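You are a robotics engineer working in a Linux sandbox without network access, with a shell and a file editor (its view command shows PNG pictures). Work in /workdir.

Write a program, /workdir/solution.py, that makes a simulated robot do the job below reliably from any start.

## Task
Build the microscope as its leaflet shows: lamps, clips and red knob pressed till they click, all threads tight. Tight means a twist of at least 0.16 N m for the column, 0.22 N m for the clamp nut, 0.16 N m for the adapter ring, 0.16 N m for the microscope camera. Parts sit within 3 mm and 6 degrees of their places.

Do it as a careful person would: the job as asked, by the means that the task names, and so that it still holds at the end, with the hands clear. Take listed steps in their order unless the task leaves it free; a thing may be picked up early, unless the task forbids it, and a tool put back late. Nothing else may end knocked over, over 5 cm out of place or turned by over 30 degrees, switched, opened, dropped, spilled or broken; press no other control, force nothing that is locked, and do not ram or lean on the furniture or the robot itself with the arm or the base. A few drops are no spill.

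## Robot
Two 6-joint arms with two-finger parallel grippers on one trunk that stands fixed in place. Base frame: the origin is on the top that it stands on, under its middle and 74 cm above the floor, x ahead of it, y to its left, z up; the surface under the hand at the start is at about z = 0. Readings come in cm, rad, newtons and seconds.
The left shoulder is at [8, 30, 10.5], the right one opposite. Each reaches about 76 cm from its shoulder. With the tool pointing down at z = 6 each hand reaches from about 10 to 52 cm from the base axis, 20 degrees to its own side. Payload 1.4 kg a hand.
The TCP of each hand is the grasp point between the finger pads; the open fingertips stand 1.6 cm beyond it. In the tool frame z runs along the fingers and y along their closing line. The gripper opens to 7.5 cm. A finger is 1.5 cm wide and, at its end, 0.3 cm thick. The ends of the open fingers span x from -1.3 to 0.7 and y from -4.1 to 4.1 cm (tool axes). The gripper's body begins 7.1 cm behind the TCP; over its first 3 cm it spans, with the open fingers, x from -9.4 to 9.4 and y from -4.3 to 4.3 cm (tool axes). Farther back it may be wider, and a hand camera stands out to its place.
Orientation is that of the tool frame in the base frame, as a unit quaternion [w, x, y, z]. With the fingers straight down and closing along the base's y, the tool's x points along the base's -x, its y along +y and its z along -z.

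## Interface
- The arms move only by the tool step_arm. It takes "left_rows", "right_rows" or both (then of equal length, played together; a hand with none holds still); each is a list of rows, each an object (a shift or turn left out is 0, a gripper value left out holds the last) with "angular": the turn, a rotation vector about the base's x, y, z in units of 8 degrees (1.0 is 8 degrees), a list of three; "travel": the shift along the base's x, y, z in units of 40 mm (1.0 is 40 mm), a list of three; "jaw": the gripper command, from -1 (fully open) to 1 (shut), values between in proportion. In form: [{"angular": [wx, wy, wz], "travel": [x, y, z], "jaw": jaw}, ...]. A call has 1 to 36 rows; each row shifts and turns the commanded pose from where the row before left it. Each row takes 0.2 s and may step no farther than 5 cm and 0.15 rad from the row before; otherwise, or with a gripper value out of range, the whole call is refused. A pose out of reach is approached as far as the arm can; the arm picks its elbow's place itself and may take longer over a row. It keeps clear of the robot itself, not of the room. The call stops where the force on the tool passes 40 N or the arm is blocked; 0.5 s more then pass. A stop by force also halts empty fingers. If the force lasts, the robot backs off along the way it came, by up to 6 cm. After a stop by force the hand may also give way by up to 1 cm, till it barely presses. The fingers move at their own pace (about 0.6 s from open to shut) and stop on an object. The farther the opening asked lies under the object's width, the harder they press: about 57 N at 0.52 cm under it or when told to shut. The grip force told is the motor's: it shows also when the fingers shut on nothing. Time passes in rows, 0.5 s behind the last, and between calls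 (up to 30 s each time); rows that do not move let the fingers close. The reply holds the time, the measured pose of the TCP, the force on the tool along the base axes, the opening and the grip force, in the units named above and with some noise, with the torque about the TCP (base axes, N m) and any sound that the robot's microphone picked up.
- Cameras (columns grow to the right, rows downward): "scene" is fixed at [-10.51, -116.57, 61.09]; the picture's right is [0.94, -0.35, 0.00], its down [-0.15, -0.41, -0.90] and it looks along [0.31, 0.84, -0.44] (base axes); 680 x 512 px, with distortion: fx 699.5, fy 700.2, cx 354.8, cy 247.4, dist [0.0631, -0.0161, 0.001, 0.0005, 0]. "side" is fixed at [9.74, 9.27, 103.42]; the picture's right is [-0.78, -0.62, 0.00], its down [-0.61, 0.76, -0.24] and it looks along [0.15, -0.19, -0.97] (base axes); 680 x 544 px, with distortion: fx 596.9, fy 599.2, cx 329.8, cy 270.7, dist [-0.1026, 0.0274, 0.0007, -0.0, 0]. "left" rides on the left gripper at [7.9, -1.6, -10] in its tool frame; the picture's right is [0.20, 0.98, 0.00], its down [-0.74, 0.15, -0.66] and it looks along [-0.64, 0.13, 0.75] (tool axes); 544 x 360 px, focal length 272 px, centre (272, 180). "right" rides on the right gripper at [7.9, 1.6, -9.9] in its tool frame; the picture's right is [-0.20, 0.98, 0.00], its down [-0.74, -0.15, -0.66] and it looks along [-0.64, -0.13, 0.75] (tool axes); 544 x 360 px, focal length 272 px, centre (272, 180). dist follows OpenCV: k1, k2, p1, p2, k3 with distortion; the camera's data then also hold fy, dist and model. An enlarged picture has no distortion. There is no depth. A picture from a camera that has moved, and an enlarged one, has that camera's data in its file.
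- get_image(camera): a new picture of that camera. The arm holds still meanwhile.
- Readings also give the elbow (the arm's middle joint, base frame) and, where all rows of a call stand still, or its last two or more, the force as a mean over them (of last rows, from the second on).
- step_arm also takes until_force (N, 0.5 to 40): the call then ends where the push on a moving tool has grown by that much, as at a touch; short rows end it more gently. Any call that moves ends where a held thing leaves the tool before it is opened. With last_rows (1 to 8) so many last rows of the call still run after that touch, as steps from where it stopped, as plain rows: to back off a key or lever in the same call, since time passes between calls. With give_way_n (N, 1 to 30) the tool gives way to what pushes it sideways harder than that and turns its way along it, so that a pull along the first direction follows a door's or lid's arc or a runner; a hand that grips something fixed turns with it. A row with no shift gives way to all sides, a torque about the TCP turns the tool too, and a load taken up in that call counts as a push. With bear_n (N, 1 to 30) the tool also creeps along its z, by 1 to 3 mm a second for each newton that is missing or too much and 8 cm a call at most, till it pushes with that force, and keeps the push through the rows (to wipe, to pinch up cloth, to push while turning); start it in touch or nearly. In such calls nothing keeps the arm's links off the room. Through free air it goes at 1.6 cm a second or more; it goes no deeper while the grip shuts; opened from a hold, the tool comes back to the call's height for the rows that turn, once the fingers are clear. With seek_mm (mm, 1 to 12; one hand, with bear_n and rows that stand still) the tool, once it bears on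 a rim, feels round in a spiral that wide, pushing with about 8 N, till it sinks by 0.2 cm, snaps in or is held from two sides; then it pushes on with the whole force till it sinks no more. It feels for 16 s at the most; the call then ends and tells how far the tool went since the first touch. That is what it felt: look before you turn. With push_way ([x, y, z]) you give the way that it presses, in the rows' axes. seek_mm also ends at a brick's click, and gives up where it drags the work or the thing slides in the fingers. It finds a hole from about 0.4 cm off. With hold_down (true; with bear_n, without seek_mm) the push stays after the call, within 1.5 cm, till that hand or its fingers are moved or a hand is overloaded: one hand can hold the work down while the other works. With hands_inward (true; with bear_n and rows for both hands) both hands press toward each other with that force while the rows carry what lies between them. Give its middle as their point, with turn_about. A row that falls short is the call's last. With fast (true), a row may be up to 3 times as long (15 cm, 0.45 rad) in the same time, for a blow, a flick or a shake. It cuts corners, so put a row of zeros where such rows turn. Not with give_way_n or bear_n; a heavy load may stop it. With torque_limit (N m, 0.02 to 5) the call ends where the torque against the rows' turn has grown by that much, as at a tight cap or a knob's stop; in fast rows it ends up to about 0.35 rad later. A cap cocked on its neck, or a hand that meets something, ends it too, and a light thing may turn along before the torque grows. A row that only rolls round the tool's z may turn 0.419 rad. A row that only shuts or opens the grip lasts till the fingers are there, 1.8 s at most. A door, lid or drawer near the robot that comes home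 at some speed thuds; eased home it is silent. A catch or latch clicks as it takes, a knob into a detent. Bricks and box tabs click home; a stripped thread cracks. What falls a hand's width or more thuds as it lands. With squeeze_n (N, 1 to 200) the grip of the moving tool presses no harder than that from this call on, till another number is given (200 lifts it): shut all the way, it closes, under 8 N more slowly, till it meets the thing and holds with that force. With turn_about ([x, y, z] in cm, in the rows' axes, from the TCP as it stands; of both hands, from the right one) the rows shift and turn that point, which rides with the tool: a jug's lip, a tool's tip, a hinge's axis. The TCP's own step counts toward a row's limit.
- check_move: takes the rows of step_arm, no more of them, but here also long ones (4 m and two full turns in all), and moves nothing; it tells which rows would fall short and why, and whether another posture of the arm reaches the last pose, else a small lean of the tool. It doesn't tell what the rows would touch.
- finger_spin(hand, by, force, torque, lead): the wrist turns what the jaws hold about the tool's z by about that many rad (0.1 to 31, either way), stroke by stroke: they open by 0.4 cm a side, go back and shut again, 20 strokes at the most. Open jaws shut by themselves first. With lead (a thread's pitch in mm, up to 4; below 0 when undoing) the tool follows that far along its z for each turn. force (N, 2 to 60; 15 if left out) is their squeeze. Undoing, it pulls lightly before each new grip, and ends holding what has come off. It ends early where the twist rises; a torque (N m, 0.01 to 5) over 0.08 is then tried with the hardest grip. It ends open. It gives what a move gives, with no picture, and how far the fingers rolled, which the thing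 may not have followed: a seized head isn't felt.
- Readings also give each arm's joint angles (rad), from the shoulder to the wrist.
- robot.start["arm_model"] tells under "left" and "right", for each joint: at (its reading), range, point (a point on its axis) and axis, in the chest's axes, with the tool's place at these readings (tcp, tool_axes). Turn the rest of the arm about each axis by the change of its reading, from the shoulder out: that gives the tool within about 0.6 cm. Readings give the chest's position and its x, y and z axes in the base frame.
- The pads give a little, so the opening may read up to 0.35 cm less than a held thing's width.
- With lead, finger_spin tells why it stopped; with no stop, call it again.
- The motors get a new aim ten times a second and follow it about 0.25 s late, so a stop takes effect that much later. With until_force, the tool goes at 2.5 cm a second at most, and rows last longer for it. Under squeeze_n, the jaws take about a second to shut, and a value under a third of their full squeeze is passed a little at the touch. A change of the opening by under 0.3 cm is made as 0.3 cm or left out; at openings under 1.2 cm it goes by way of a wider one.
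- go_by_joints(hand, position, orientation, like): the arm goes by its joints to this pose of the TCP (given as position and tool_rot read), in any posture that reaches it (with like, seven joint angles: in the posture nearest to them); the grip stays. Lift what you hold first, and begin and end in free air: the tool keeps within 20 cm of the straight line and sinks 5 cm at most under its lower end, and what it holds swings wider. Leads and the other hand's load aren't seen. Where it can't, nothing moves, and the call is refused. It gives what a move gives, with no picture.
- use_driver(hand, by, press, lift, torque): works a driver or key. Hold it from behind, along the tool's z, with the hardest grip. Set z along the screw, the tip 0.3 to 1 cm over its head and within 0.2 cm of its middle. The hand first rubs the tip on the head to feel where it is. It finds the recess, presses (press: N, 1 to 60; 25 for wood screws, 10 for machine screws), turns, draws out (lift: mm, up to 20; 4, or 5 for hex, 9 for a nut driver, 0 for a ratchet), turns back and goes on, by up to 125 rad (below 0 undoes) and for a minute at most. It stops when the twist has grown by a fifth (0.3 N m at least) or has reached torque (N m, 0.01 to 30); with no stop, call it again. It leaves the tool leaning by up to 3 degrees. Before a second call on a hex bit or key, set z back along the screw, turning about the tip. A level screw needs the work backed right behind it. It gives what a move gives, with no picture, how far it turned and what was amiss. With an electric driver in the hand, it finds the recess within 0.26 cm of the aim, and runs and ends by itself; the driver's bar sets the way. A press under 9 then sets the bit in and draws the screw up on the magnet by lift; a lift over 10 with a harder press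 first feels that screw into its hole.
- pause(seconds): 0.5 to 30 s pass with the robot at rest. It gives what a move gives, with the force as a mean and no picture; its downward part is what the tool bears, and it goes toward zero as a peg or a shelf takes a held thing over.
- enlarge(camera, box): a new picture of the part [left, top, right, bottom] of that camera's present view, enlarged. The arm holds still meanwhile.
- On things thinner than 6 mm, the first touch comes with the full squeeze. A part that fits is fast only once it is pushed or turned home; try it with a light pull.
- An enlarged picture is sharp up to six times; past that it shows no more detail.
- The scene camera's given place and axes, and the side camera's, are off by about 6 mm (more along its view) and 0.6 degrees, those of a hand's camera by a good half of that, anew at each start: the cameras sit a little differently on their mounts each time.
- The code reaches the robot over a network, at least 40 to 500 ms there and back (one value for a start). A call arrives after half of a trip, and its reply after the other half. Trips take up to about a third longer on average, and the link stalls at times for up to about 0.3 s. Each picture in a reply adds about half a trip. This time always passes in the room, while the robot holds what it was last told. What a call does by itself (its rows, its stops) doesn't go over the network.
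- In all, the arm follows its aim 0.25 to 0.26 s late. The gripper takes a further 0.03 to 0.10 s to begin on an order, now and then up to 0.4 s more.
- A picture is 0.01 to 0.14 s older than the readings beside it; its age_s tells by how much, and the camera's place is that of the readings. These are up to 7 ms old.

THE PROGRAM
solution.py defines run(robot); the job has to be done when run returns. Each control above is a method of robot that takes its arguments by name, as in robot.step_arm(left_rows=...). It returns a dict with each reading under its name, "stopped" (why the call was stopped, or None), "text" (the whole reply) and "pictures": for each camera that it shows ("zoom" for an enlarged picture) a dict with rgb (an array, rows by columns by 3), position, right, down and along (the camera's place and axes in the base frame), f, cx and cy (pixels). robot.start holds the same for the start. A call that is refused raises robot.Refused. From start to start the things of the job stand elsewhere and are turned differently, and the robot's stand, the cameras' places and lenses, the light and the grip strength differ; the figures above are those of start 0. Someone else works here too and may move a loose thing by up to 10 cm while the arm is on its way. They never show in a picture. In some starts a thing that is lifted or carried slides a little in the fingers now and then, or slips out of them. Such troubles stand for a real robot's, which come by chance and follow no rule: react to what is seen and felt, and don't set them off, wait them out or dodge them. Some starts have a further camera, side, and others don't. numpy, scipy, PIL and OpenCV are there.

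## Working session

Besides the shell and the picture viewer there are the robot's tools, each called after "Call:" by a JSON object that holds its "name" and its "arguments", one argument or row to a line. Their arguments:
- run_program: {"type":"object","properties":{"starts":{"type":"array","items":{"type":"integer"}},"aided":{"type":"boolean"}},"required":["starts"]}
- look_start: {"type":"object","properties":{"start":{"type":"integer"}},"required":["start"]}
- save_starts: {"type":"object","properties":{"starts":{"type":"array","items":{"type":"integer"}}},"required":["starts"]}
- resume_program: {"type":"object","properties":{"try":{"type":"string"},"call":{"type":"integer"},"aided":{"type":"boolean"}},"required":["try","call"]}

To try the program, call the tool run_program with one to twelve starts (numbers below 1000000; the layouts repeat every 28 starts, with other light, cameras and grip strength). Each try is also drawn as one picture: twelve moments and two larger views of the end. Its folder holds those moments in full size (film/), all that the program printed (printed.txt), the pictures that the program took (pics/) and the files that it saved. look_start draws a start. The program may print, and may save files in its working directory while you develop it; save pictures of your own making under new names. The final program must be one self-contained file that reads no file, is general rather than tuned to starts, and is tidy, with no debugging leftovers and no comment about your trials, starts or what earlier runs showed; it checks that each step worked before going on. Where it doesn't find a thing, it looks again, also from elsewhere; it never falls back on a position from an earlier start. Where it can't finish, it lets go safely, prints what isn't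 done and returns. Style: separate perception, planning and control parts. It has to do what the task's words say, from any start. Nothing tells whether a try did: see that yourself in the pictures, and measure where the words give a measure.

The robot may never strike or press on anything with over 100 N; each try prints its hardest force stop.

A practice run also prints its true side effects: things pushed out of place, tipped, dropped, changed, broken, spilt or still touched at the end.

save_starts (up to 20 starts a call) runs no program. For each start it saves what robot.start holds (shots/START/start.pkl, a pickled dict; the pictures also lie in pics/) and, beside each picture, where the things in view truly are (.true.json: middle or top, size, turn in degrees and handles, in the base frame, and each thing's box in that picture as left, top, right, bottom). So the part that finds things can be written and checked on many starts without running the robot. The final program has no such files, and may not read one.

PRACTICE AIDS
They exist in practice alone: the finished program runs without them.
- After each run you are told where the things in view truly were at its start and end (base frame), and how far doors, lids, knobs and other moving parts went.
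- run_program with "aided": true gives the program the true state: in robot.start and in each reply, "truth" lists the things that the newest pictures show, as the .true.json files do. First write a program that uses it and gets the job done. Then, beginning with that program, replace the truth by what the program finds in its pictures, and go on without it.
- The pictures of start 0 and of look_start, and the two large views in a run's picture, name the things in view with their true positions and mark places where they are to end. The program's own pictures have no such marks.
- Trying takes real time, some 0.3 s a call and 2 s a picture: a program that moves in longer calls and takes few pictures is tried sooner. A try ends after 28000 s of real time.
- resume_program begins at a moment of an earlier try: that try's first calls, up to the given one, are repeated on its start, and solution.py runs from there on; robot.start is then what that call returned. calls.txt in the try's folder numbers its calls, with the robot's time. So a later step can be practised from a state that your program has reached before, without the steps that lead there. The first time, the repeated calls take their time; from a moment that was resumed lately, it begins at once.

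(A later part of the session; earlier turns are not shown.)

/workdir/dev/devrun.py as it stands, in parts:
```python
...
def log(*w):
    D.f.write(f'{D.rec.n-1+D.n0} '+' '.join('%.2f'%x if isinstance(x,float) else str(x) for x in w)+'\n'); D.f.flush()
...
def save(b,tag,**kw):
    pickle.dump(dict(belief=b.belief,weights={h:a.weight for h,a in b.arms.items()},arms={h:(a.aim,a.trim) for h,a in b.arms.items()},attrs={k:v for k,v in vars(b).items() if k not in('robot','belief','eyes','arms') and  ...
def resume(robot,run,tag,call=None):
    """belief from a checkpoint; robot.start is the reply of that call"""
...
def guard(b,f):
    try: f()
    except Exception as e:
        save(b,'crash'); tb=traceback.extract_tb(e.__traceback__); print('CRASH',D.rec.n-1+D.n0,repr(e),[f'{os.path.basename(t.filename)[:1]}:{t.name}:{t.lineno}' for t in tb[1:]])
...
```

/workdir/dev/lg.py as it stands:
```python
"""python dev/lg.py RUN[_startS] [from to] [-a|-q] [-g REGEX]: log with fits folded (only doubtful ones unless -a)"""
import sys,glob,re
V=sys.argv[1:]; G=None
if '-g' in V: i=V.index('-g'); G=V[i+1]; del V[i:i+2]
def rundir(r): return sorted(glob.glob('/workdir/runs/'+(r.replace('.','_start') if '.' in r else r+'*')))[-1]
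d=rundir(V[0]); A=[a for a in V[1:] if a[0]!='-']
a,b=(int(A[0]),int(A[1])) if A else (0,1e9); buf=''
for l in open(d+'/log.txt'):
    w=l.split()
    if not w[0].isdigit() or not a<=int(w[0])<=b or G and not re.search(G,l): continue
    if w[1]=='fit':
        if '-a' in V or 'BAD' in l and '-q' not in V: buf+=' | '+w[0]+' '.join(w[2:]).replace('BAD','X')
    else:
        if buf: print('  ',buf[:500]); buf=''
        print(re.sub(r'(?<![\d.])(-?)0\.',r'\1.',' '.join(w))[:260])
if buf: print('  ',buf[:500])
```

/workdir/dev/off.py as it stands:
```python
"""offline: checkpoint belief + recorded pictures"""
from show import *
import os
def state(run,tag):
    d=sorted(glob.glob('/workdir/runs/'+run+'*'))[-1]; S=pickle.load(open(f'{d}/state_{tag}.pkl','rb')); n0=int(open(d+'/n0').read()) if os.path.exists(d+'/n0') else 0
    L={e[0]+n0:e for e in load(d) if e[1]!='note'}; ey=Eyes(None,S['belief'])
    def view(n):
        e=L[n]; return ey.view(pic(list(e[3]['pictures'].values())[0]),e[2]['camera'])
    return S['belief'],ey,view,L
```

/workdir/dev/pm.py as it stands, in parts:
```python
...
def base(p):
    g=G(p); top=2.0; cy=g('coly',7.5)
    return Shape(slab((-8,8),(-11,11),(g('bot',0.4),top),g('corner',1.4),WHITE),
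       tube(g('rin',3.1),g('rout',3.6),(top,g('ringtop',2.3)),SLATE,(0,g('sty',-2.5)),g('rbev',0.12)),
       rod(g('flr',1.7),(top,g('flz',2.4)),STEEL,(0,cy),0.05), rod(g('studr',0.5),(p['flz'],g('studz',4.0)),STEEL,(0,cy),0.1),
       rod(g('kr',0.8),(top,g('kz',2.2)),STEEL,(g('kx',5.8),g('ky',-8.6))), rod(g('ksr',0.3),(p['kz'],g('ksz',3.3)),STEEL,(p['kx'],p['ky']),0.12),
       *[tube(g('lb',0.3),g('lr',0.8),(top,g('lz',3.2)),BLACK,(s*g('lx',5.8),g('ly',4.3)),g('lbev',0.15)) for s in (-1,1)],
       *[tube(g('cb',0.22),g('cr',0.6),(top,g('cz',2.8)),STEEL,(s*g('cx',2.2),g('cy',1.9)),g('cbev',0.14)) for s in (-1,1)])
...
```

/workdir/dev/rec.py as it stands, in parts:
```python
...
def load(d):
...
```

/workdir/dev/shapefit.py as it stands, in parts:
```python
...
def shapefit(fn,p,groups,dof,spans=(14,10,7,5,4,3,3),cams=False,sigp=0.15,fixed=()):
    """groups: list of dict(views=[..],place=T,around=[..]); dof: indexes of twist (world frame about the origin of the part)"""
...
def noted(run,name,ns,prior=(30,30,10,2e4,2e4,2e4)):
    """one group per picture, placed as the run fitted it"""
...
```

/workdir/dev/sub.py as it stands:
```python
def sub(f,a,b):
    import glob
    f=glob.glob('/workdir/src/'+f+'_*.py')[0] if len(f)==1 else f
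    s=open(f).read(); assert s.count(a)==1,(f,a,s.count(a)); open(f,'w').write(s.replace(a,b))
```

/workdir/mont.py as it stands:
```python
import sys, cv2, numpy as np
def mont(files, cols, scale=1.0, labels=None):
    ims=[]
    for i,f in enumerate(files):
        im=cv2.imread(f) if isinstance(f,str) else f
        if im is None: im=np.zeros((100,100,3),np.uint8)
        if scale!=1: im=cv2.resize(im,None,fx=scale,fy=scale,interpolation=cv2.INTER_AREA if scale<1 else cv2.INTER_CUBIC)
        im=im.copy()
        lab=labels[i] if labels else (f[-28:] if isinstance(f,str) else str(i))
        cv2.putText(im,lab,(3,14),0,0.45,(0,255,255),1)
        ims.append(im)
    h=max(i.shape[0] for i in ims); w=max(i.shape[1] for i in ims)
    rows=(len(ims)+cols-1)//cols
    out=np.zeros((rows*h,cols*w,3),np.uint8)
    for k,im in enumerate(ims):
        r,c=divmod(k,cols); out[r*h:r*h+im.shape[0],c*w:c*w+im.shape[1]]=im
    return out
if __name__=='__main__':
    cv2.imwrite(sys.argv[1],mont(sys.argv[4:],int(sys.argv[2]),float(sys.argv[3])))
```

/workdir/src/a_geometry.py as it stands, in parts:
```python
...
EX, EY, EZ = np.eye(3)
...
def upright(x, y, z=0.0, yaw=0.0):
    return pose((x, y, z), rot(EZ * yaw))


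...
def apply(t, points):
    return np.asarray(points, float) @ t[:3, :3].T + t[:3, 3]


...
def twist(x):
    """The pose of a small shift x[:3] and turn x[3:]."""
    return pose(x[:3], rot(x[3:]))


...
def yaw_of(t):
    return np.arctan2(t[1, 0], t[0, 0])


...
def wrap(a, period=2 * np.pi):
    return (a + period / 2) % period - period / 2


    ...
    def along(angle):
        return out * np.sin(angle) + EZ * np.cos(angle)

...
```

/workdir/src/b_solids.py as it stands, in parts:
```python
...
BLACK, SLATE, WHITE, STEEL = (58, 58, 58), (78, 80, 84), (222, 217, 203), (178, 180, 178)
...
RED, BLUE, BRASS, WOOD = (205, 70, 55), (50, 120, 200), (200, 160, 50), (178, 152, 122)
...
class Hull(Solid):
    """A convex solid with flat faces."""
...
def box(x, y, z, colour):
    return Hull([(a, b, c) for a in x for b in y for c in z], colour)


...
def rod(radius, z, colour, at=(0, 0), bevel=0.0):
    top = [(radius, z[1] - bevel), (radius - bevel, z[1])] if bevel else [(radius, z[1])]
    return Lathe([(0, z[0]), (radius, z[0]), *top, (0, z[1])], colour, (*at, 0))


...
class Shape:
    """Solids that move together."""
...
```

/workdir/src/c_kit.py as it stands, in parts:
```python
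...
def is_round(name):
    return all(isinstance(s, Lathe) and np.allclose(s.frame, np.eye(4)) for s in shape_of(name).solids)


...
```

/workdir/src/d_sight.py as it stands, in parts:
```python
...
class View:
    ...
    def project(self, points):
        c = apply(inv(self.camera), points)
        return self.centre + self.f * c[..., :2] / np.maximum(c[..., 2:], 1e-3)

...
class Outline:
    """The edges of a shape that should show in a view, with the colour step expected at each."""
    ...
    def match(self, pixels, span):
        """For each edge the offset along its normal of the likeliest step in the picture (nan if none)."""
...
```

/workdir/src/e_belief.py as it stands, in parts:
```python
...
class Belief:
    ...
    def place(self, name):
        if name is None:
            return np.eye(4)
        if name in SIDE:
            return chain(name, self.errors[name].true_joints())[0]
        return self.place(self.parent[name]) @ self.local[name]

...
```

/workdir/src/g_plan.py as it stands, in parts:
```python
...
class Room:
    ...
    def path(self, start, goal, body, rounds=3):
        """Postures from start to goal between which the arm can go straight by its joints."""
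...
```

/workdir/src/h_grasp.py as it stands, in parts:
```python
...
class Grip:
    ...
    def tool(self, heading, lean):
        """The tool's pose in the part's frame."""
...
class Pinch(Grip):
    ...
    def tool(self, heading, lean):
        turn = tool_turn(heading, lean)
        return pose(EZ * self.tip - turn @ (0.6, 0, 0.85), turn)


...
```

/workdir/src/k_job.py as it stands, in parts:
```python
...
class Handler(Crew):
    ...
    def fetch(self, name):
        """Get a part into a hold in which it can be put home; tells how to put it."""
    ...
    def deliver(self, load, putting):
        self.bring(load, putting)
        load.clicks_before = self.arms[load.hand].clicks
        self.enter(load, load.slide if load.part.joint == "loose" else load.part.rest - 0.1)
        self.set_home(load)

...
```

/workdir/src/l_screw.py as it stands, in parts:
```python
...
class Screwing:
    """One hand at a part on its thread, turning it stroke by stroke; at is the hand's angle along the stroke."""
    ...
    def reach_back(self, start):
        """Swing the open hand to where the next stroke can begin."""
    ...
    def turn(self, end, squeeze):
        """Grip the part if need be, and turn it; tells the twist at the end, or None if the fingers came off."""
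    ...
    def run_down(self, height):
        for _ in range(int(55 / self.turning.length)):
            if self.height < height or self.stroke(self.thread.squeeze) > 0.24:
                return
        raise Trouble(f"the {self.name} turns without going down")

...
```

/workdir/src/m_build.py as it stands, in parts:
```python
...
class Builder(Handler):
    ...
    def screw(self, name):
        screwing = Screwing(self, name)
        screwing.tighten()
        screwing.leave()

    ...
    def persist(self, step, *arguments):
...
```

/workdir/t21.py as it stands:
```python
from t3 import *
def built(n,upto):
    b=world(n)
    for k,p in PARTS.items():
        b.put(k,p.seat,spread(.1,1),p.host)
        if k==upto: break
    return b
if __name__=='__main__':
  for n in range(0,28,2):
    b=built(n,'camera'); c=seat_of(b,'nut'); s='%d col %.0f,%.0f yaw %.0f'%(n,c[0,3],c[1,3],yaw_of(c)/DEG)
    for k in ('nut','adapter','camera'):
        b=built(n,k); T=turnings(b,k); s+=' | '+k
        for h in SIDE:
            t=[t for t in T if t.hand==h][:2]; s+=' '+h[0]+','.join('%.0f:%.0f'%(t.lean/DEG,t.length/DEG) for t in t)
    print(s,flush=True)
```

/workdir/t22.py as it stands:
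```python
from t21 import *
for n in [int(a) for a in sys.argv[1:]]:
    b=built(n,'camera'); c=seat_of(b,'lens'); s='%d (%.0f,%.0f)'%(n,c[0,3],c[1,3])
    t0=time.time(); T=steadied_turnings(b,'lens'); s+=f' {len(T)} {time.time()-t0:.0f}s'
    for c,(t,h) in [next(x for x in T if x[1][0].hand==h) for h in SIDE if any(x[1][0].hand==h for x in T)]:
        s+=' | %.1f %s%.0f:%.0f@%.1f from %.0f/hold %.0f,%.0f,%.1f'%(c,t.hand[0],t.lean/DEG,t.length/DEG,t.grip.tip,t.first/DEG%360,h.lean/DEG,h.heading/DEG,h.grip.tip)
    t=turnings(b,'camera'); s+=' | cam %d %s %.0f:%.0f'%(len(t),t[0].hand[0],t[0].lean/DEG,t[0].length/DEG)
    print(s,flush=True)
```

```bash
cd /workdir && python - <<'E'
import sys,re; sys.path.insert(0,'dev')
from sub import sub
sub('h','t.grip.spare == spare], 14):','t.grip.spare == spare], 50):')
sub('h','other: opening}) > 2.6 for','other: opening}) > 2.4 for')
sub('l','''(turning, turning.tool(turning.first - turning.length / 2, 0.3))''','''(turning, turning.tool(turning.length / 2, 0.1))''')
sub('l','''            twist = np.sign(angle) * arm.twist(''','''            twist = np.sign(angle) * self.thread.sense * arm.twist(''')
sub('l','upright(0, 0, 0, -angle)','upright(0, 0, 0, -angle * self.thread.sense)')
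sub('l','(0.3, 0.3, 0 if is_round(self.name) else 5)','(0.3, 0.3, 5 * shows_yaw(self.name))')
sub('l','''    def leave(self):''','''    def face_front(self):
        """Turn a square part, with what turns freely under it, till it is square with the base."""
        for _ in range(6):
            self.reach_back(0)
            askew = self.crew.yaw_on_base(self.name)
            log("askew", askew / DEG)
            if abs(askew) < 1.5 * DEG:
                break
            self.turn(min((self.at + askew + 4 * DEG) % np.pi - 4 * DEG, self.turning.length), self.thread.squeeze)

    def leave(self):''')
sub('c','''def laid_out(name):''','''def shows_yaw(name):
    return not is_round(name)


def laid_out(name):''')
sub('c','def is_round(name):','@lru_cache(32)\ndef is_round(name):')
sub('k','0.15, 0 if PARTS[name].any_yaw else 4))','0.15, 4 * shows_yaw(name)))')
sub('k','(2.5, 2.5, 0 if PARTS[name].any_yaw else 5))','(2.5, 2.5, 5 * shows_yaw(name)))')
sub('k','(1.5, 1.5, 0 if part.any_yaw else 3))','(1.5, 1.5, 3 * shows_yaw(load.name)))')
sub('k','(2, 2.5, 0 if load.part.any_yaw else 1.5))','(2, 2.5, 1.5 * shows_yaw(load.name)))')
sub('k','''    def examine(self, name, let_go_at=0.0):''','''    def yaw_on_base(self, name):
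        """The yaw of a part that looks the same after half a turn."""
        return wrap(yaw_of(inv(self.belief.place("base")) @ self.belief.place(name)), np.pi)

    def examine(self, name, let_go_at=0.0):''')
sub('m','(0.7, 0.7, 0 if is_round(name) else 1)','(0.7, 0.7, shows_yaw(name))')
sub('m','(0.4, 0.4, 0 if part.any_yaw else 0.6)','(0.4, 0.4, 0.6 * shows_yaw(name))')
sub('m','''    def settle_down(self, name):''','''    def run_on(self, name):
        """Run a part on the lens down till the lens is about to turn along."""
        screwing = Screwing(self, name)
        screwing.run_down(0.05)
        if shows_yaw(name):
            screwing.face_front()
        screwing.leave()

    def mount_camera(self):
        """The lens lies loosely in its arm: turned against the camera, it draws both threads between them tight."""
        self.run_on("camera")
        self.screw("lens")
        self.examine("camera")
        if abs(self.yaw_on_base("camera")) > 3 * DEG:
            self.run_on("camera")

    def settle_down(self, name):''')
sub('m','''        elif PARTS[name].thread:
            self.screw(name)
''','''        elif name == "camera":
            self.mount_camera()
        elif name == "adapter":
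            self.run_on(name)
        elif name == "column":
            self.screw(name)
''')
E
(python t22.py 0 1 2 3 4 5 6 > v/a.txt &) ; python t22.py 7 8 9 10 11 12 13; sleep 4; cat v/a.txt; cat > solution.py <<'E'
import sys; sys.path.insert(0,'/workdir/dev')
from devrun import *
def run(robot):
    robot,b,B,S=resume(robot,'038','adapter')
    def on(k):
        p=b.fetch(k); b.deliver(b.load,p)
    def main():
        b.settle_down('adapter')
        b.persist(on,'camera'); save(b,'camera on')
        b.run_on('camera'); save(b,'camera down')
        b.screw('lens'); b.examine('camera'); log('yaw',b.yaw_on_base('camera')/DEG); save(b,'camera')
    guard(b,main)
E
```

```text
7 (33,-7) 10 8s | 0.5 l88:60@6.2 from 342/hold -77,0,2.8 | -0.1 r88:60@6.2 from 108/hold 49,0,2.8 | cam 35 l 70:126
8 (36,-7) 8 4s | 0.3 l88:36@6.2 from 348/hold 42,180,2.8 | -0.0 r88:60@6.2 from 132/hold 56,0,2.8 | cam 35 l 77:132
9 (26,-6) 18 5s | -0.0 l88:60@6.2 from 336/hold 35,180,2.8 | -0.5 r88:84@6.2 from 108/hold 49,0,2.8 | cam 38 l 70:126
10 (34,-7) 8 4s | 0.3 l88:36@6.2 from 348/hold 49,180,2.8 | -0.2 r88:72@6.2 from 108/hold 49,0,2.8 | cam 35 l 70:126
11 (32,-6) 9 4s | 0.1 l88:48@6.2 from 336/hold 49,180,2.8 | -0.1 r88:60@6.2 from 114/hold 42,0,2.8 | cam 38 l 77:132
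12 (33,-6) 11 4s | 0.2 l88:48@6.2 from 342/hold 42,180,2.8 | -0.3 r88:72@6.2 from 108/hold 49,0,2.8 | cam 36 l 70:126
13 (27,-8) 10 5s | 0.8 l88:36@6.2 from 342/hold -49,0,2.8 | -0.2 r88:60@6.2 from 114/hold 42,0,2.8 | cam 38 l 77:132
0 (35,-7) 6 8s | 0.5 l88:48@6.2 from 336/hold -70,0,2.8 | -0.1 r88:60@6.2 from 108/hold 49,0,2.8 | cam 34 l 70:126
1 (30,-7) 12 4s | 0.1 l88:48@6.2 from 342/hold 42,180,2.8 | -0.3 r88:72@6.2 from 114/hold 56,0,2.8 | cam 36 l 70:126
2 (31,-8) 10 4s | 0.1 l88:48@6.2 from 336/hold 49,180,2.8 | -0.3 r88:72@6.2 from 108/hold 49,0,2.8 | cam 36 l 70:126
3 (31,-8) 9 5s | 0.5 l88:36@6.2 from 342/hold 56,180,2.8 | -0.2 r88:60@6.2 from 114/hold 42,0,2.8 | cam 37 l 70:126
4 (35,-8) 9 5s | 0.4 l88:60@6.2 from 342/hold -77,0,2.8 | -0.1 r88:60@6.2 from 108/hold 49,0,2.8 | cam 35 l 77:132
5 (26,-7) 13 5s | 0.1 l88:48@6.2 from 336/hold 42,180,2.8 | -0.3 r88:72@6.2 from 108/hold 49,0,2.8 | cam 37 l 70:126
6 (32,-6) 14 4s | 0.1 l88:48@6.2 from 342/hold 42,180,2.8 | -0.3 r88:72@6.2 from 114/hold 56,0,2.8 | cam 38 l 77:132
```

Call:
{"name": "resume_program", "arguments": {
  "try": "038_start1",
  "call": 1124
}}

```text
start 1: the program ran to its end; ended at 2009 s after 101 calls; force stops 0; side effects: none; picture: runs/039_start1/film.png
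truly, at the start (base frame, cm): microscope base middle [32.2, -7.7, 2.0], turned -97.0 degrees; stage plate middle [32.0, -42.8, 1.8], turned -90.0 degrees; collar middle [24.8, 19.3, 0.6], turned -99.0 degrees; lamp bracket middle [27.2, 6.9, 1.0], turned -92.0 degrees; ring light middle [40.3, -25.1, 1.1], turned -68.0 degrees; spacer tube middle [30.3, 14.9, 2.3], turned -68.0 degrees; focus arm middle [26.5, -22.3, 2.0], turned -91.0 degrees; screen bracket middle [44.2, 16.5, 0.9], turned -97.0 degrees; brass washer middle [33.6, -34.6, 1.7], turned -90.0 degrees; zoom lens middle [31.7, 22.1, 4.8], turned -113.0 degrees; small monitor middle [47.4, -43.8, 4.4], turned -90.0 degrees; stage clip middle [40.4, -43.3, 1.9], turned -90.0 degrees; spot lamp middle [39.9, -33.6, 4.4], turned -90.0 degrees; stage clip middle [40.4, -47.8, 1.9], turned -90.0 degrees; spot lamp middle [39.9, -38.3, 4.4], turned -90.0 degrees; dimmer knob middle [38.0, 11.9, 0.9], turned -81.0 degrees
truly, at the end (base frame, cm): microscope base middle [32.2, -7.7, 2.0], turned -97.0 degrees; stage plate middle [29.7, -7.3, 2.3], turned 36.0 degrees; collar middle [39.6, -8.5, 8.2], turned -162.0 degrees; lamp bracket middle [33.9, -7.8, 9.8], turned -97.0 degrees; ring light middle [29.7, -7.2, 10.1], turned -81.0 degrees; spacer tube middle [39.6, -8.5, 13.0], turned -141.0 degrees; focus arm middle [34.2, -7.8, 17.2], turned -97.0 degrees; screen bracket middle [38.7, -15.3, 20.2], turned -97.0 degrees; brass washer middle [39.6, -8.5, 21.0], turned -70.0 degrees; zoom lens middle [29.7, -7.2, 16.9], turned -83.0 degrees; small monitor middle [47.4, -43.8, 4.4], turned -90.0 degrees; stage clip middle [32.4, -5.5, 3.1], turned -96.0 degrees; spot lamp middle [35.8, -2.3, 5.6],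 turned -96.0 degrees; stage clip middle [31.9, -9.8, 3.1], turned -96.0 degrees; spot lamp middle [34.5, -13.8, 5.6], turned -97.0 degrees; dimmer knob middle [23.1, -12.5, 3.2], turned 158.0 degrees
CRASH 1225 Missing('the camera is not where it should be') ['s:main:11', 'm:screw:59', 'l:__init__:17', 'k:steady:291', 'k:grasp:91', 'k:close_on:78']
```

```bash
cd /workdir && python dev/lg.py 039 -q | cut -c1-150 | awk '/turn/{printf "%s:%s/%s/%s ", $1,$3,$4,$(NF-1); next}{print}'; python dev/lg.py 039 1205 1225 -a | grep "|" | cut -c1-900; python dev/ov.py 039 1212 1221 1222 1225
```

```text
1127 TAKE camera right 35.00 180.00 2.80 (0, 0)
1134 at grasp [-.01 -.06 .01 -.05 -.12 -.1 ]
1135 width 4.76 4.64
1137 in hand True [ .15 . .39 -.53 -.02 -.22] force [-1.4 -8.4 -2.6]
1140 remeasured right 1 [ .22 -.45 1.35 .39 -1.4 1. ]
1143 remeasured left 0 [ .21 -.45 1.34 .4 -1.4 .99]
1148 aligned [-.04 .02 .86 -.08 -.15 .01]
1149 lowered .15 [ .02 .01 .38 -.24 .48 .06] [2.2 2.2 3.4]
1150 nudged [ .07 .03 .33 -.2 .42 .09] [-.05 1.16 3.53]
1153 let go [ .07 .03 .33 -.2 .42 .09]
1155 END camera [ .02 .03 .06 -.17 -.63 -. ]
1155 SAVED camera on wall 57 cpu 11
1155 TURN camera left 70.00 126.00 1.20
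1164:34.35/.06/.11 1165:34.35/.01/.11 1168:29.99/.03/.14 1169:29.99/.05/.14 1170:29.99/.04/.14 1173:29.84/.03/.14 1174:29.84/.05/.14 1175:29.84/.05/.14 1178:30.19/.07/.14 1179:30.19/.03/.14 1180:30.19/.02/.14 1183:30.09/.07/.12 1184:30.09/.06/.12 1185:30.09/.02/.12 1188:30.14/.07/.11 1189:30.14/.02/.11 1190:30.14/.05/.11 1193:30.06/.03/.10 1194:30.06/.04/.10 1195:30.06/.04/.10 1198:30.15/.06/.08 1199:30.15/-.00/.08 1200:30.15/.05/.08 1203:30.08/.05/.06 1204:30.08/.06/.06 1205:30.08/.02/.06 1208:29.96/.08/.04 1209:29.96/.04/.04 1210:29.96/.04/.04 1212 askew -23.44
1213:-23.44/-.00/.03 1215 askew -.03
1218 SAVED camera down wall 281 cpu 21
1218 TURN lens right 88.00 84.00 6.17
1220 TAKE camera left 42.00 180.00 2.80 (0, 0)
1225 SAVED crash wall 298 cpu 28
    | 1207l nut 81 0.90/0.7 | 1207l screen bracket 31 0.81/1.3 | 1207l adapter 227 0.50/1.5 X | 1207l washer 43 0.88/0.2 | 1207l camera 249 0.65/0.7
    | 1212l nut 84 0.85/0.5 | 1212l screen bracket 32 0.91/0.8 | 1212l adapter 223 0.49/1.0 X | 1212l washer 41 0.85/0.2 | 1212l camera 250 0.69/0.9
    | 1215l adapter 221 0.53/2.0 X | 1215l camera 249 0.65/1.7
    | 1217l nut 156 0.93/0.6 | 1217l screen bracket 89 0.76/1.1 | 1217l adapter 211 0.50/1.6 X | 1217l washer 68 0.94/0.6 | 1217l camera 257 0.69/2.7
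    | 1221l tray 33 0.91/0.5 | 1221l screen bracket 104 0.85/1.5 | 1221l focus arm 240 0.86/2.0 | 1221l monitor 71 0.83/0.3 | 1221l lens 135 0.73/0.2 | 1221l camera 289 0.45/1.9 X | 1221l spacer 13 0.85/0.4 X | 1221l adapter 61 0.69/1.8 X | 1221l nut 80 0.93/0.5 | 1221l washer 20 0.55/0.2 X | 1222l screen bracket 300 0.89/1.1 | 1222l adapter 117 0.77/2.3 | 1222l camera 300 0.38/1.9 X | 1224r tray 186 0.87/1.4 | 1224r base 234 0.78/3.1 | 1224r screen bracket 84 0.94/3.1 | 1224r focus arm 180 0.72/2.
```

View /workdir/v/a.png

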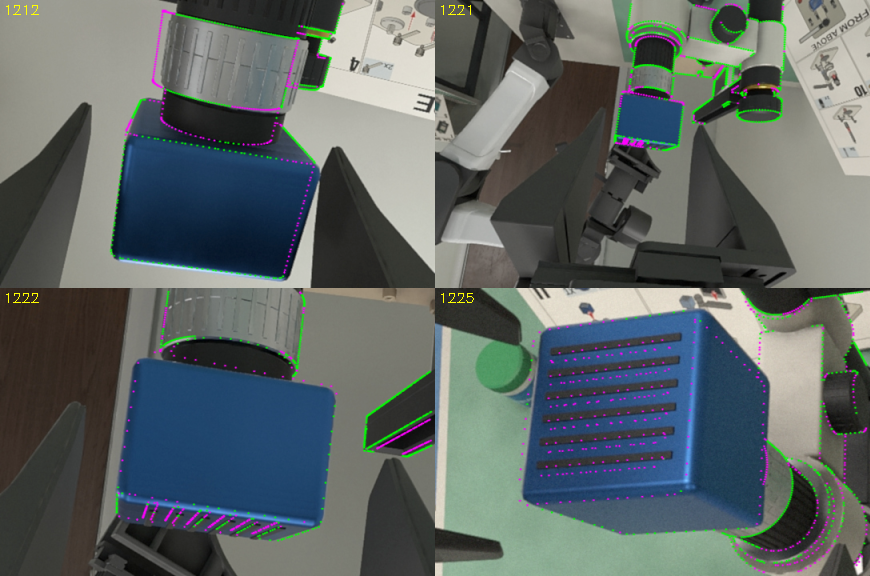

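```bash
cd /workdir && python dev/lg.py 039 1124 1160 -a | grep -o "[0-9]*[lr] camera[^|]*" | tr '\n' ' '; python dev/ov.py 039 1129 1131 1137 1143 1145 1155; cat dev/ov.py | head -30; sed -n 139,165p src/b_solids.py
```

```text
1128r camera 300 0.89/4.7  1129r camera 300 0.87/3.4  1131r camera 300 0.81/2.5 1137r camera 300 0.84/2.5 1139r camera 300 0.89/0.5  1140r camera 300 0.87/0.6 1142l camera 121 0.40/2.4 X  1143l camera 225 0.39/1.7 X 1145l camera 214 0.52/2.8 X  1146r camera 300 0.88/0.3 1155l camera 243 0.70/1.4  1155r camera 300 0.45/2.4 X 1159l camera 181 0.70/2.8 X  1160l camera 226 0.57/2.4 """python dev/ov.py RUN n n n : pictures with fit overlays -> v/a.png"""
import sys,glob; sys.path[:0]=['/workdir/dev','/workdir']
from rec import *
from mont import mont
d=sorted(glob.glob('/workdir/runs/'+(sys.argv[1].replace('.','_start') if '.' in sys.argv[1] else sys.argv[1]+'*')))[-1]; L=load(d); n0=int(open(d+'/log.txt').readline().split()[0]) if 0 else 0
import os
if os.path.exists(d+'/n0'): n0=int(open(d+'/n0').read())
if os.path.exists('/workdir/v/a.png'): os.remove('/workdir/v/a.png')
P=sorted(e[0] for e in L if e[1] in('get_image','enlarge')); used=[]
ims=[]; labs=[]; plain='-p' in sys.argv
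for n in [int(a)-n0 for a in sys.argv[2:] if a[0]!='-']:
    n=min([k for k in P if k not in used],key=lambda k:abs(k-n-.1)); used.append(n)
    im=cv2.imread(glob.glob(f'{d}/im/{n:04d}_*')[0]); im=(255*(im/255.)**.85).astype(np.uint8)
    for e in L:
        if e[1]=='note' and e[2].get('n')==n and not plain:
            for p,ok in zip(e[2]['px'],e[2]['ok']): cv2.circle(im,tuple((p*16).round().astype(int).tolist()),10,(0,255,0) if ok else (255,0,255),-1,cv2.LINE_AA,4)
    ims.append(im); labs.append(str(n+n0))
cv2.imwrite('/workdir/v/a.png',mont(ims,min(3,len(ims)) if len(ims)!=4 else 2,1 if len(ims)<3 else .8,labs))

def box(x, y, z, colour):
    return Hull([(a, b, c) for a in x for b in y for c in z], colour)


def slab(x, y, z, corner, colour, bevel=0.0):
    """A box with rounded upright edges."""
    arc = np.linspace(0, np.pi / 2, 5)
    levels = [(z[0], corner), (z[1] - bevel, corner), (z[1], corner - bevel)][:3 if bevel else 2]
    return Hull([(a + sa * (r * np.cos(t) - corner), b + sb * (r * np.sin(t) - corner), c)
                 for a, sa in zip(x, (-1, 1)) for b, sb in zip(y, (-1, 1)) for t in arc for c, r in levels], colour)


def rod(radius, z, colour, at=(0, 0), bevel=0.0):
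    top = [(radius, z[1] - bevel), (radius - bevel, z[1])] if bevel else [(radius, z[1])]
    return Lathe([(0, z[0]), (radius, z[0]), *top, (0, z[1])], colour, (*at, 0))


def tube(bore, radius, z, colour, at=(0, 0), bevel=0.0):
    top = [(bore + bevel, z[1]), (bore, z[1] - bevel)] if bevel else [(bore, z[1])]
    return Lathe([(bore, z[0]), (radius, z[0]), (radius, z[1]), *top, (bore, z[0])], colour, (*at, 0))


def wire(a, b, radius, colour):
    length, frame = np.linalg.norm(np.subtract(b, a)), frame_along(a, b)
    return Lathe([(0, 0), (radius, 0), (radius, length), (0, length)], colour, a, frame[:3, :3])
```

View /workdir/v/a.png

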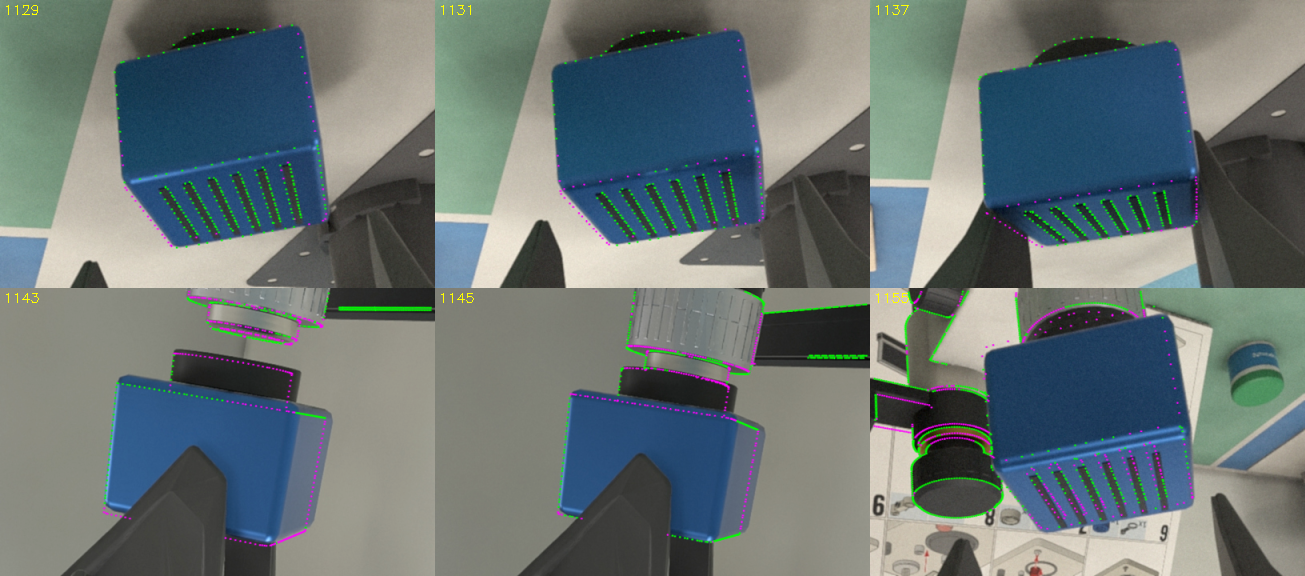

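```bash
cd /workdir && sed -n 88,137p src/b_solids.py && cat > t26.py <<'E'
import sys; sys.path.insert(0,'dev')
from shapefit import *
def pebble(w,z,r,colour):
    t=np.linspace(0,np.pi/2,4); ball=[(np.cos(a)*np.cos(b),np.sin(a)*np.cos(b),np.sin(b)) for a in t for b in t]
    half=np.array([w,w,(z[1]-z[0])/2])-r
    return Hull([(half+r*np.array(p))*(sx,sy,sz)+EZ*np.mean(z) for p in ball for sx in(-1,1) for sy in(-1,1) for sz in(-1,1)],colour)
def cam(p):
    return Shape(rod(p['n'],(0,p['z0']),BLACK),pebble(p['w'],(p['z0'],p['z1']),p['r'],BLUE),*[box((-p['l'],p['l']),(p['p']*k-p['s'],p['p']*k+p['s']),(p['z1']-.05,p['z1']+.02),BLACK) for k in np.arange(-2.5,3)])
p=dict(n=1.7,z0=1.0,z1=4.4,w=2.5,r=.3,l=1.8,p=.64,s=.11)
G=noted('039','camera',[1128,1129,1131,1137,1140,1143,1145,1146,1160,1163,1167,1212,1215,1217,1222,1225],prior=(1e4,1e4,1e4,1e7,1e7,1e7))+noted('036','camera',[1020,1021,1023],prior=(1e4,1e4,1e4,1e7,1e7,1e7))
for g in G: g['around']=[]
for it in range(2): sh=shapefit(cam,p,G,list(range(6)),spans=(16,12,10,7,5,4,3,3) if not it else (5,4,3,2),fixed=('w',))
ims=[]
for g in [G[i] for i in (1,3,5,8,14,15)]:
    v=g['views'][0]; o=Outline(v,sh,g['place'],(),400); px=v.project(apply(g['place'],o.points)); ok=np.abs(o.match(px,3))<1.5; im=v.rgb.copy()
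    for a,k in zip(px,ok): cv2.circle(im,tuple((a*16).round().astype(int).tolist()),12,(0,255,0) if k else (255,0,255),-1,cv2.LINE_AA,4)
    ims.append(cv2.resize(im,(435,288)))
cv2.imwrite('v/a.png',np.vstack([np.hstack(ims[:3]),np.hstack(ims[3:])])[...,::-1]); print([g['place'][2,3].round(2) for g in G])
E
python t26.py
```

```text
                points.append(np.c_[r * np.cos(a), r * np.sin(a), np.full(len(a), z)])
        return np.vstack(points)


class Hull(Solid):
    """A convex solid with flat faces."""

    def __init__(self, corners, colour):
        self.frame = np.eye(4)
        self.corners = corners = np.array(corners, float)
        hull = ConvexHull(corners)
        self.triangles = corners[hull.simplices]
        self.planes = np.unique(hull.equations.round(6), axis=0)
        self.colour = np.array(colour, float)
        self.middle = (corners.min(0) + corners.max(0)) / 2
        self.reach = np.linalg.norm(corners - self.middle, axis=1).max()
        normals = hull.equations[:, :3]
        self.lines = [(*corners[np.delete(hull.simplices[i], k)], normals[i], normals[j])
                      for i, beside in enumerate(hull.neighbors) for k, j in enumerate(beside)
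                      if j > i and normals[i] @ normals[j] < 0.99999]

    def hit(self, eye, rays):
        slope = self.planes[:, :3] @ rays.T
        t = -(self.planes @ np.r_[eye, 1])[:, None] / np.where(np.abs(slope) < 1e-12, 1e-12, slope)
        enter = np.where(slope <= -1e-12, t, -np.inf)
        face, enter, leave = enter.argmax(0), enter.max(0), np.where(slope > -1e-12, t, np.inf).min(0)
        return (np.where((enter < leave) & (enter > 0), enter, np.inf), self.planes[face, :3],
                np.tile(self.colour, (len(rays), 1)))

    def distance(self, points):
        return (points @ self.planes[:, :3].T + self.planes[:, 3]).max(1)

    def edges(self, eye, spacing):
        points, tangents = [np.zeros((0, 3))], [np.zeros((0, 3))]
        for a, b, first, second in self.lines:
            facing = int(first @ (eye - a) > 0) + int(second @ (eye - a) > 0)
            count = int(np.linalg.norm(b - a) / spacing + 0.7)
            if count and (facing == 1 or facing == 2 and first @ second < 0.8):
                points.append(a + np.outer((np.arange(count) + 0.5) / count, b - a))
                tangents.append(np.tile(unit(b - a), (count, 1)))
        return np.vstack(points), np.vstack(tangents)

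    def skin(self, spacing):
        points = []
        for a, b, c in self.triangles:
            n = 1 + int(max(np.linalg.norm(b - a), np.linalg.norm(c - a), np.linalg.norm(c - b)) / spacing * 1.5)
            points += [a + (b - a) * i / n + (c - a) * j / n for i in range(n + 1) for j in range(n + 1 - i)]
        points = np.array(points)
        first = np.unique(np.round(points / spacing), axis=0, return_index=True)[1]
        return np.vstack([self.corners, points[first]])
cam inl 0.91 n=1.77 z0=0.82 z1=4.37 r=0.31 l=1.95 p=0.63 s=0.11
cam inl 0.92 n=1.77 z0=0.82 z1=4.37 r=0.31 l=1.95 p=0.63 s=0.11
[np.float64(-0.06), np.float64(-0.26), np.float64(-0.26), np.float64(1.09), np.float64(24.02), np.float64(24.24), np.float64(23.44), np.float64(23.27), np.float64(23.26), np.float64(23.4), np.float64(23.38), np.float64(23.2), np.float64(23.23), np.float64(23.22), np.float64(22.84), np.float64(22.53), np.float64(-0.69), np.float64(-0.7), np.float64(-0.72)]
```

View /workdir/v/a.png

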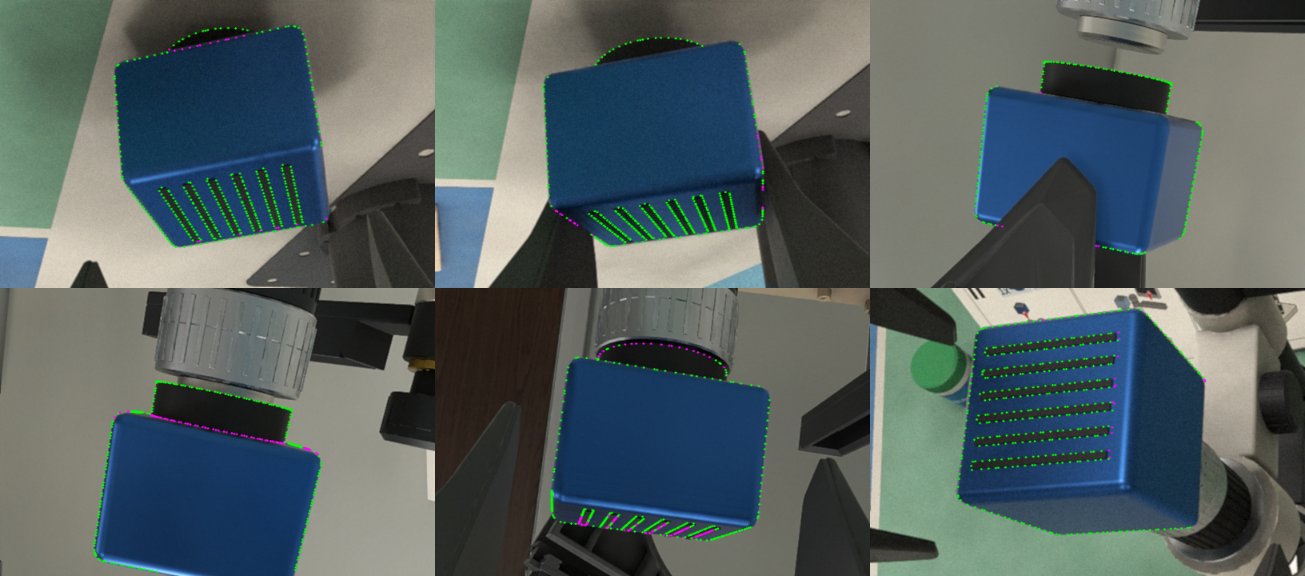

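```bash
cd /workdir && ls && wc -l src/*.py && cat solution.py && cat dev/devrun.py
```

```text
dev
mont.py
pics
runs
shots
solution.py
src
start0
t1.py
t10.py
t11.py
t12.py
t13.py
t14.py
t15.py
t16.py
t17.py
t18.py
t19.py
t2.py
t20.py
t21.py
t22.py
t23.py
t24.py
t25.py
t26.py
t3.py
t4.py
t5.py
t6.py
t7.py
t8.py
t9.py
t_kin.py
v
   189 src/a_geometry.py
   229 src/b_solids.py
   178 src/c_kit.py
   187 src/d_sight.py
   184 src/e_belief.py
   214 src/f_find.py
   223 src/g_plan.py
   419 src/h_grasp.py
   165 src/i_control.py
   208 src/j_crew.py
   337 src/k_job.py
   128 src/l_screw.py
   157 src/m_build.py
  2818 total
import sys; sys.path.insert(0,'/workdir/dev')
from devrun import *
def run(robot):
    robot,b,B,S=resume(robot,'038','adapter')
    def on(k):
        p=b.fetch(k); b.deliver(b.load,p)
    def main():
        b.settle_down('adapter')
        b.persist(on,'camera'); save(b,'camera on')
        b.run_on('camera'); save(b,'camera down')
        b.screw('lens'); b.examine('camera'); log('yaw',b.yaw_on_base('camera')/DEG); save(b,'camera')
    guard(b,main)
"""dev only: logging, overlays, checkpoints"""
import sys,os,time,pickle,traceback; sys.path[:0]=['/workdir/dev','/workdir/src']
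from rec import Rec
from m_build import *
np.set_printoptions(suppress=True,precision=2,linewidth=200)
class D: pass
def log(*w):
    D.f.write(f'{D.rec.n-1+D.n0} '+' '.join('%.2f'%x if isinstance(x,float) else str(x) for x in w)+'\n'); D.f.flush()
def overlay(eyes,view,name,fit):
    view.dev=getattr(view,'dev',[]); sh=shape_of(name)
    o=Outline(view,sh,fit.place,eyes.belief.things([name]),300) if fit.count else None
    if o is not None and len(o.points):
        px=view.project(apply(fit.place,o.points)); D.rec.note(n=view.n,name=name,camera=view.camera,place=fit.place,share=fit.share,tools={h:(eyes.belief.place(h+" fingers"),eyes.belief.opening[h]) for h in SIDE},px=px.astype(np.float32),ok=np.abs(o.match(px,2*fit.tolerance))<fit.tolerance)
def start(robot,n0=0):
    D.rec=Rec(robot); D.f=open('log.txt','w'); D.t0=time.time(); D.n0=n0
    for m in list(sys.modules.values()):
        if getattr(m,'__file__',None) and '/workdir/src/' in m.__file__: m.log=log
    om,ov=Eyes.measure,Eyes.view
    def view(s,*a):
        v=ov(s,*a); v.n=D.rec.n-1; return v
    def measure(s,v,name,*a,**k):
        f=om(s,v,name,*a,**k)
        if f.count: log('   fit',v.hand[0],name,f.count,'%.2f/%.1f'%(f.share,f.surprise),'' if f.sound else 'BAD'); overlay(s,v,name,f)
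        return f
    Eyes.view,Eyes.measure=view,measure
    return D.rec
def save(b,tag,**kw):
    pickle.dump(dict(belief=b.belief,weights={h:a.weight for h,a in b.arms.items()},arms={h:(a.aim,a.trim) for h,a in b.arms.items()},attrs={k:v for k,v in vars(b).items() if k not in('robot','belief','eyes','arms') and not callable(v)},call=D.rec.n-1+D.n0,**kw),open(f'state_{tag}.pkl','wb')); log('SAVED',tag,'wall %d cpu %d'%(time.time()-D.t0,time.process_time()))
def resume(robot,run,tag,call=None):
    """belief from a checkpoint; robot.start is the reply of that call"""
    import glob
    d=sorted(glob.glob('/workdir/runs/'+(run.replace('.','_start') if '.' in run else run+'*')))[-1]
    S=pickle.load(open(f'{d}/state_{tag}.pkl','rb')); S['call']=call or S['call']; open('n0','w').write(str(S['call']))
    S['belief'].lost=getattr(S['belief'],'lost',set()); S['attrs'].setdefault('sought',{})
    robot=start(robot,S['call']); b=Builder(robot,S['belief'])
    for k,v in S.get('attrs',{}).items(): setattr(b,k,v)
    for h,(aim,trim) in S.get('arms',{}).items(): b.arms[h].aim,b.arms[h].trim=aim,trim
    for h,w in S.get('weights',{}).items(): b.arms[h].weight=w
    if b.load:
        l=b.load; old=l.grip; l.part=PARTS[l.name]; l.grip=l.planned.grip=min(l.part.grips,key=lambda g:abs(g.width-old.width)+abs(g.tip-old.tip)+np.abs(np.subtract(g.at,old.at)).sum())
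    return robot,b,b.belief,S
def heard(r): return [l for l in r['text'].split('\n') if not l.startswith(('left_','right_','time','chest','left joints','right joints','stops so'))]
def guard(b,f):
    try: f()
    except Exception as e:
        save(b,'crash'); tb=traceback.extract_tb(e.__traceback__); print('CRASH',D.rec.n-1+D.n0,repr(e),[f'{os.path.basename(t.filename)[:1]}:{t.name}:{t.lineno}' for t in tb[1:]])
def replay_aims(b,run,call):
    """bring the arms' aims from the checkpoint that `run` began with up to its call `call`"""
    import glob; from rec import load
    d=sorted(glob.glob('/workdir/runs/'+(run.replace('.','_start') if '.' in run else run+'*')))[-1]; n0=int(open(d+'/n0').read()); open('n0','w').write(str(call)); D.n0=call
    for n,name,kw,r in load(d):
        if name!='step_arm' or n+n0>call: continue
        for h,a in b.arms.items():
            for w in kw.get(h+'_rows',[]): a.aim=pose(a.aim[:3,3]+4*np.array(w.get('travel',[0,0,0])),rot(np.array(w.get('angular',[0,0,0]))*8*DEG)@a.aim[:3,:3])
            if r['stopped'] and h+'_rows' in kw: a.aim=chain(h,np.delete(r[h+'_joint angles'],2))[0]
```

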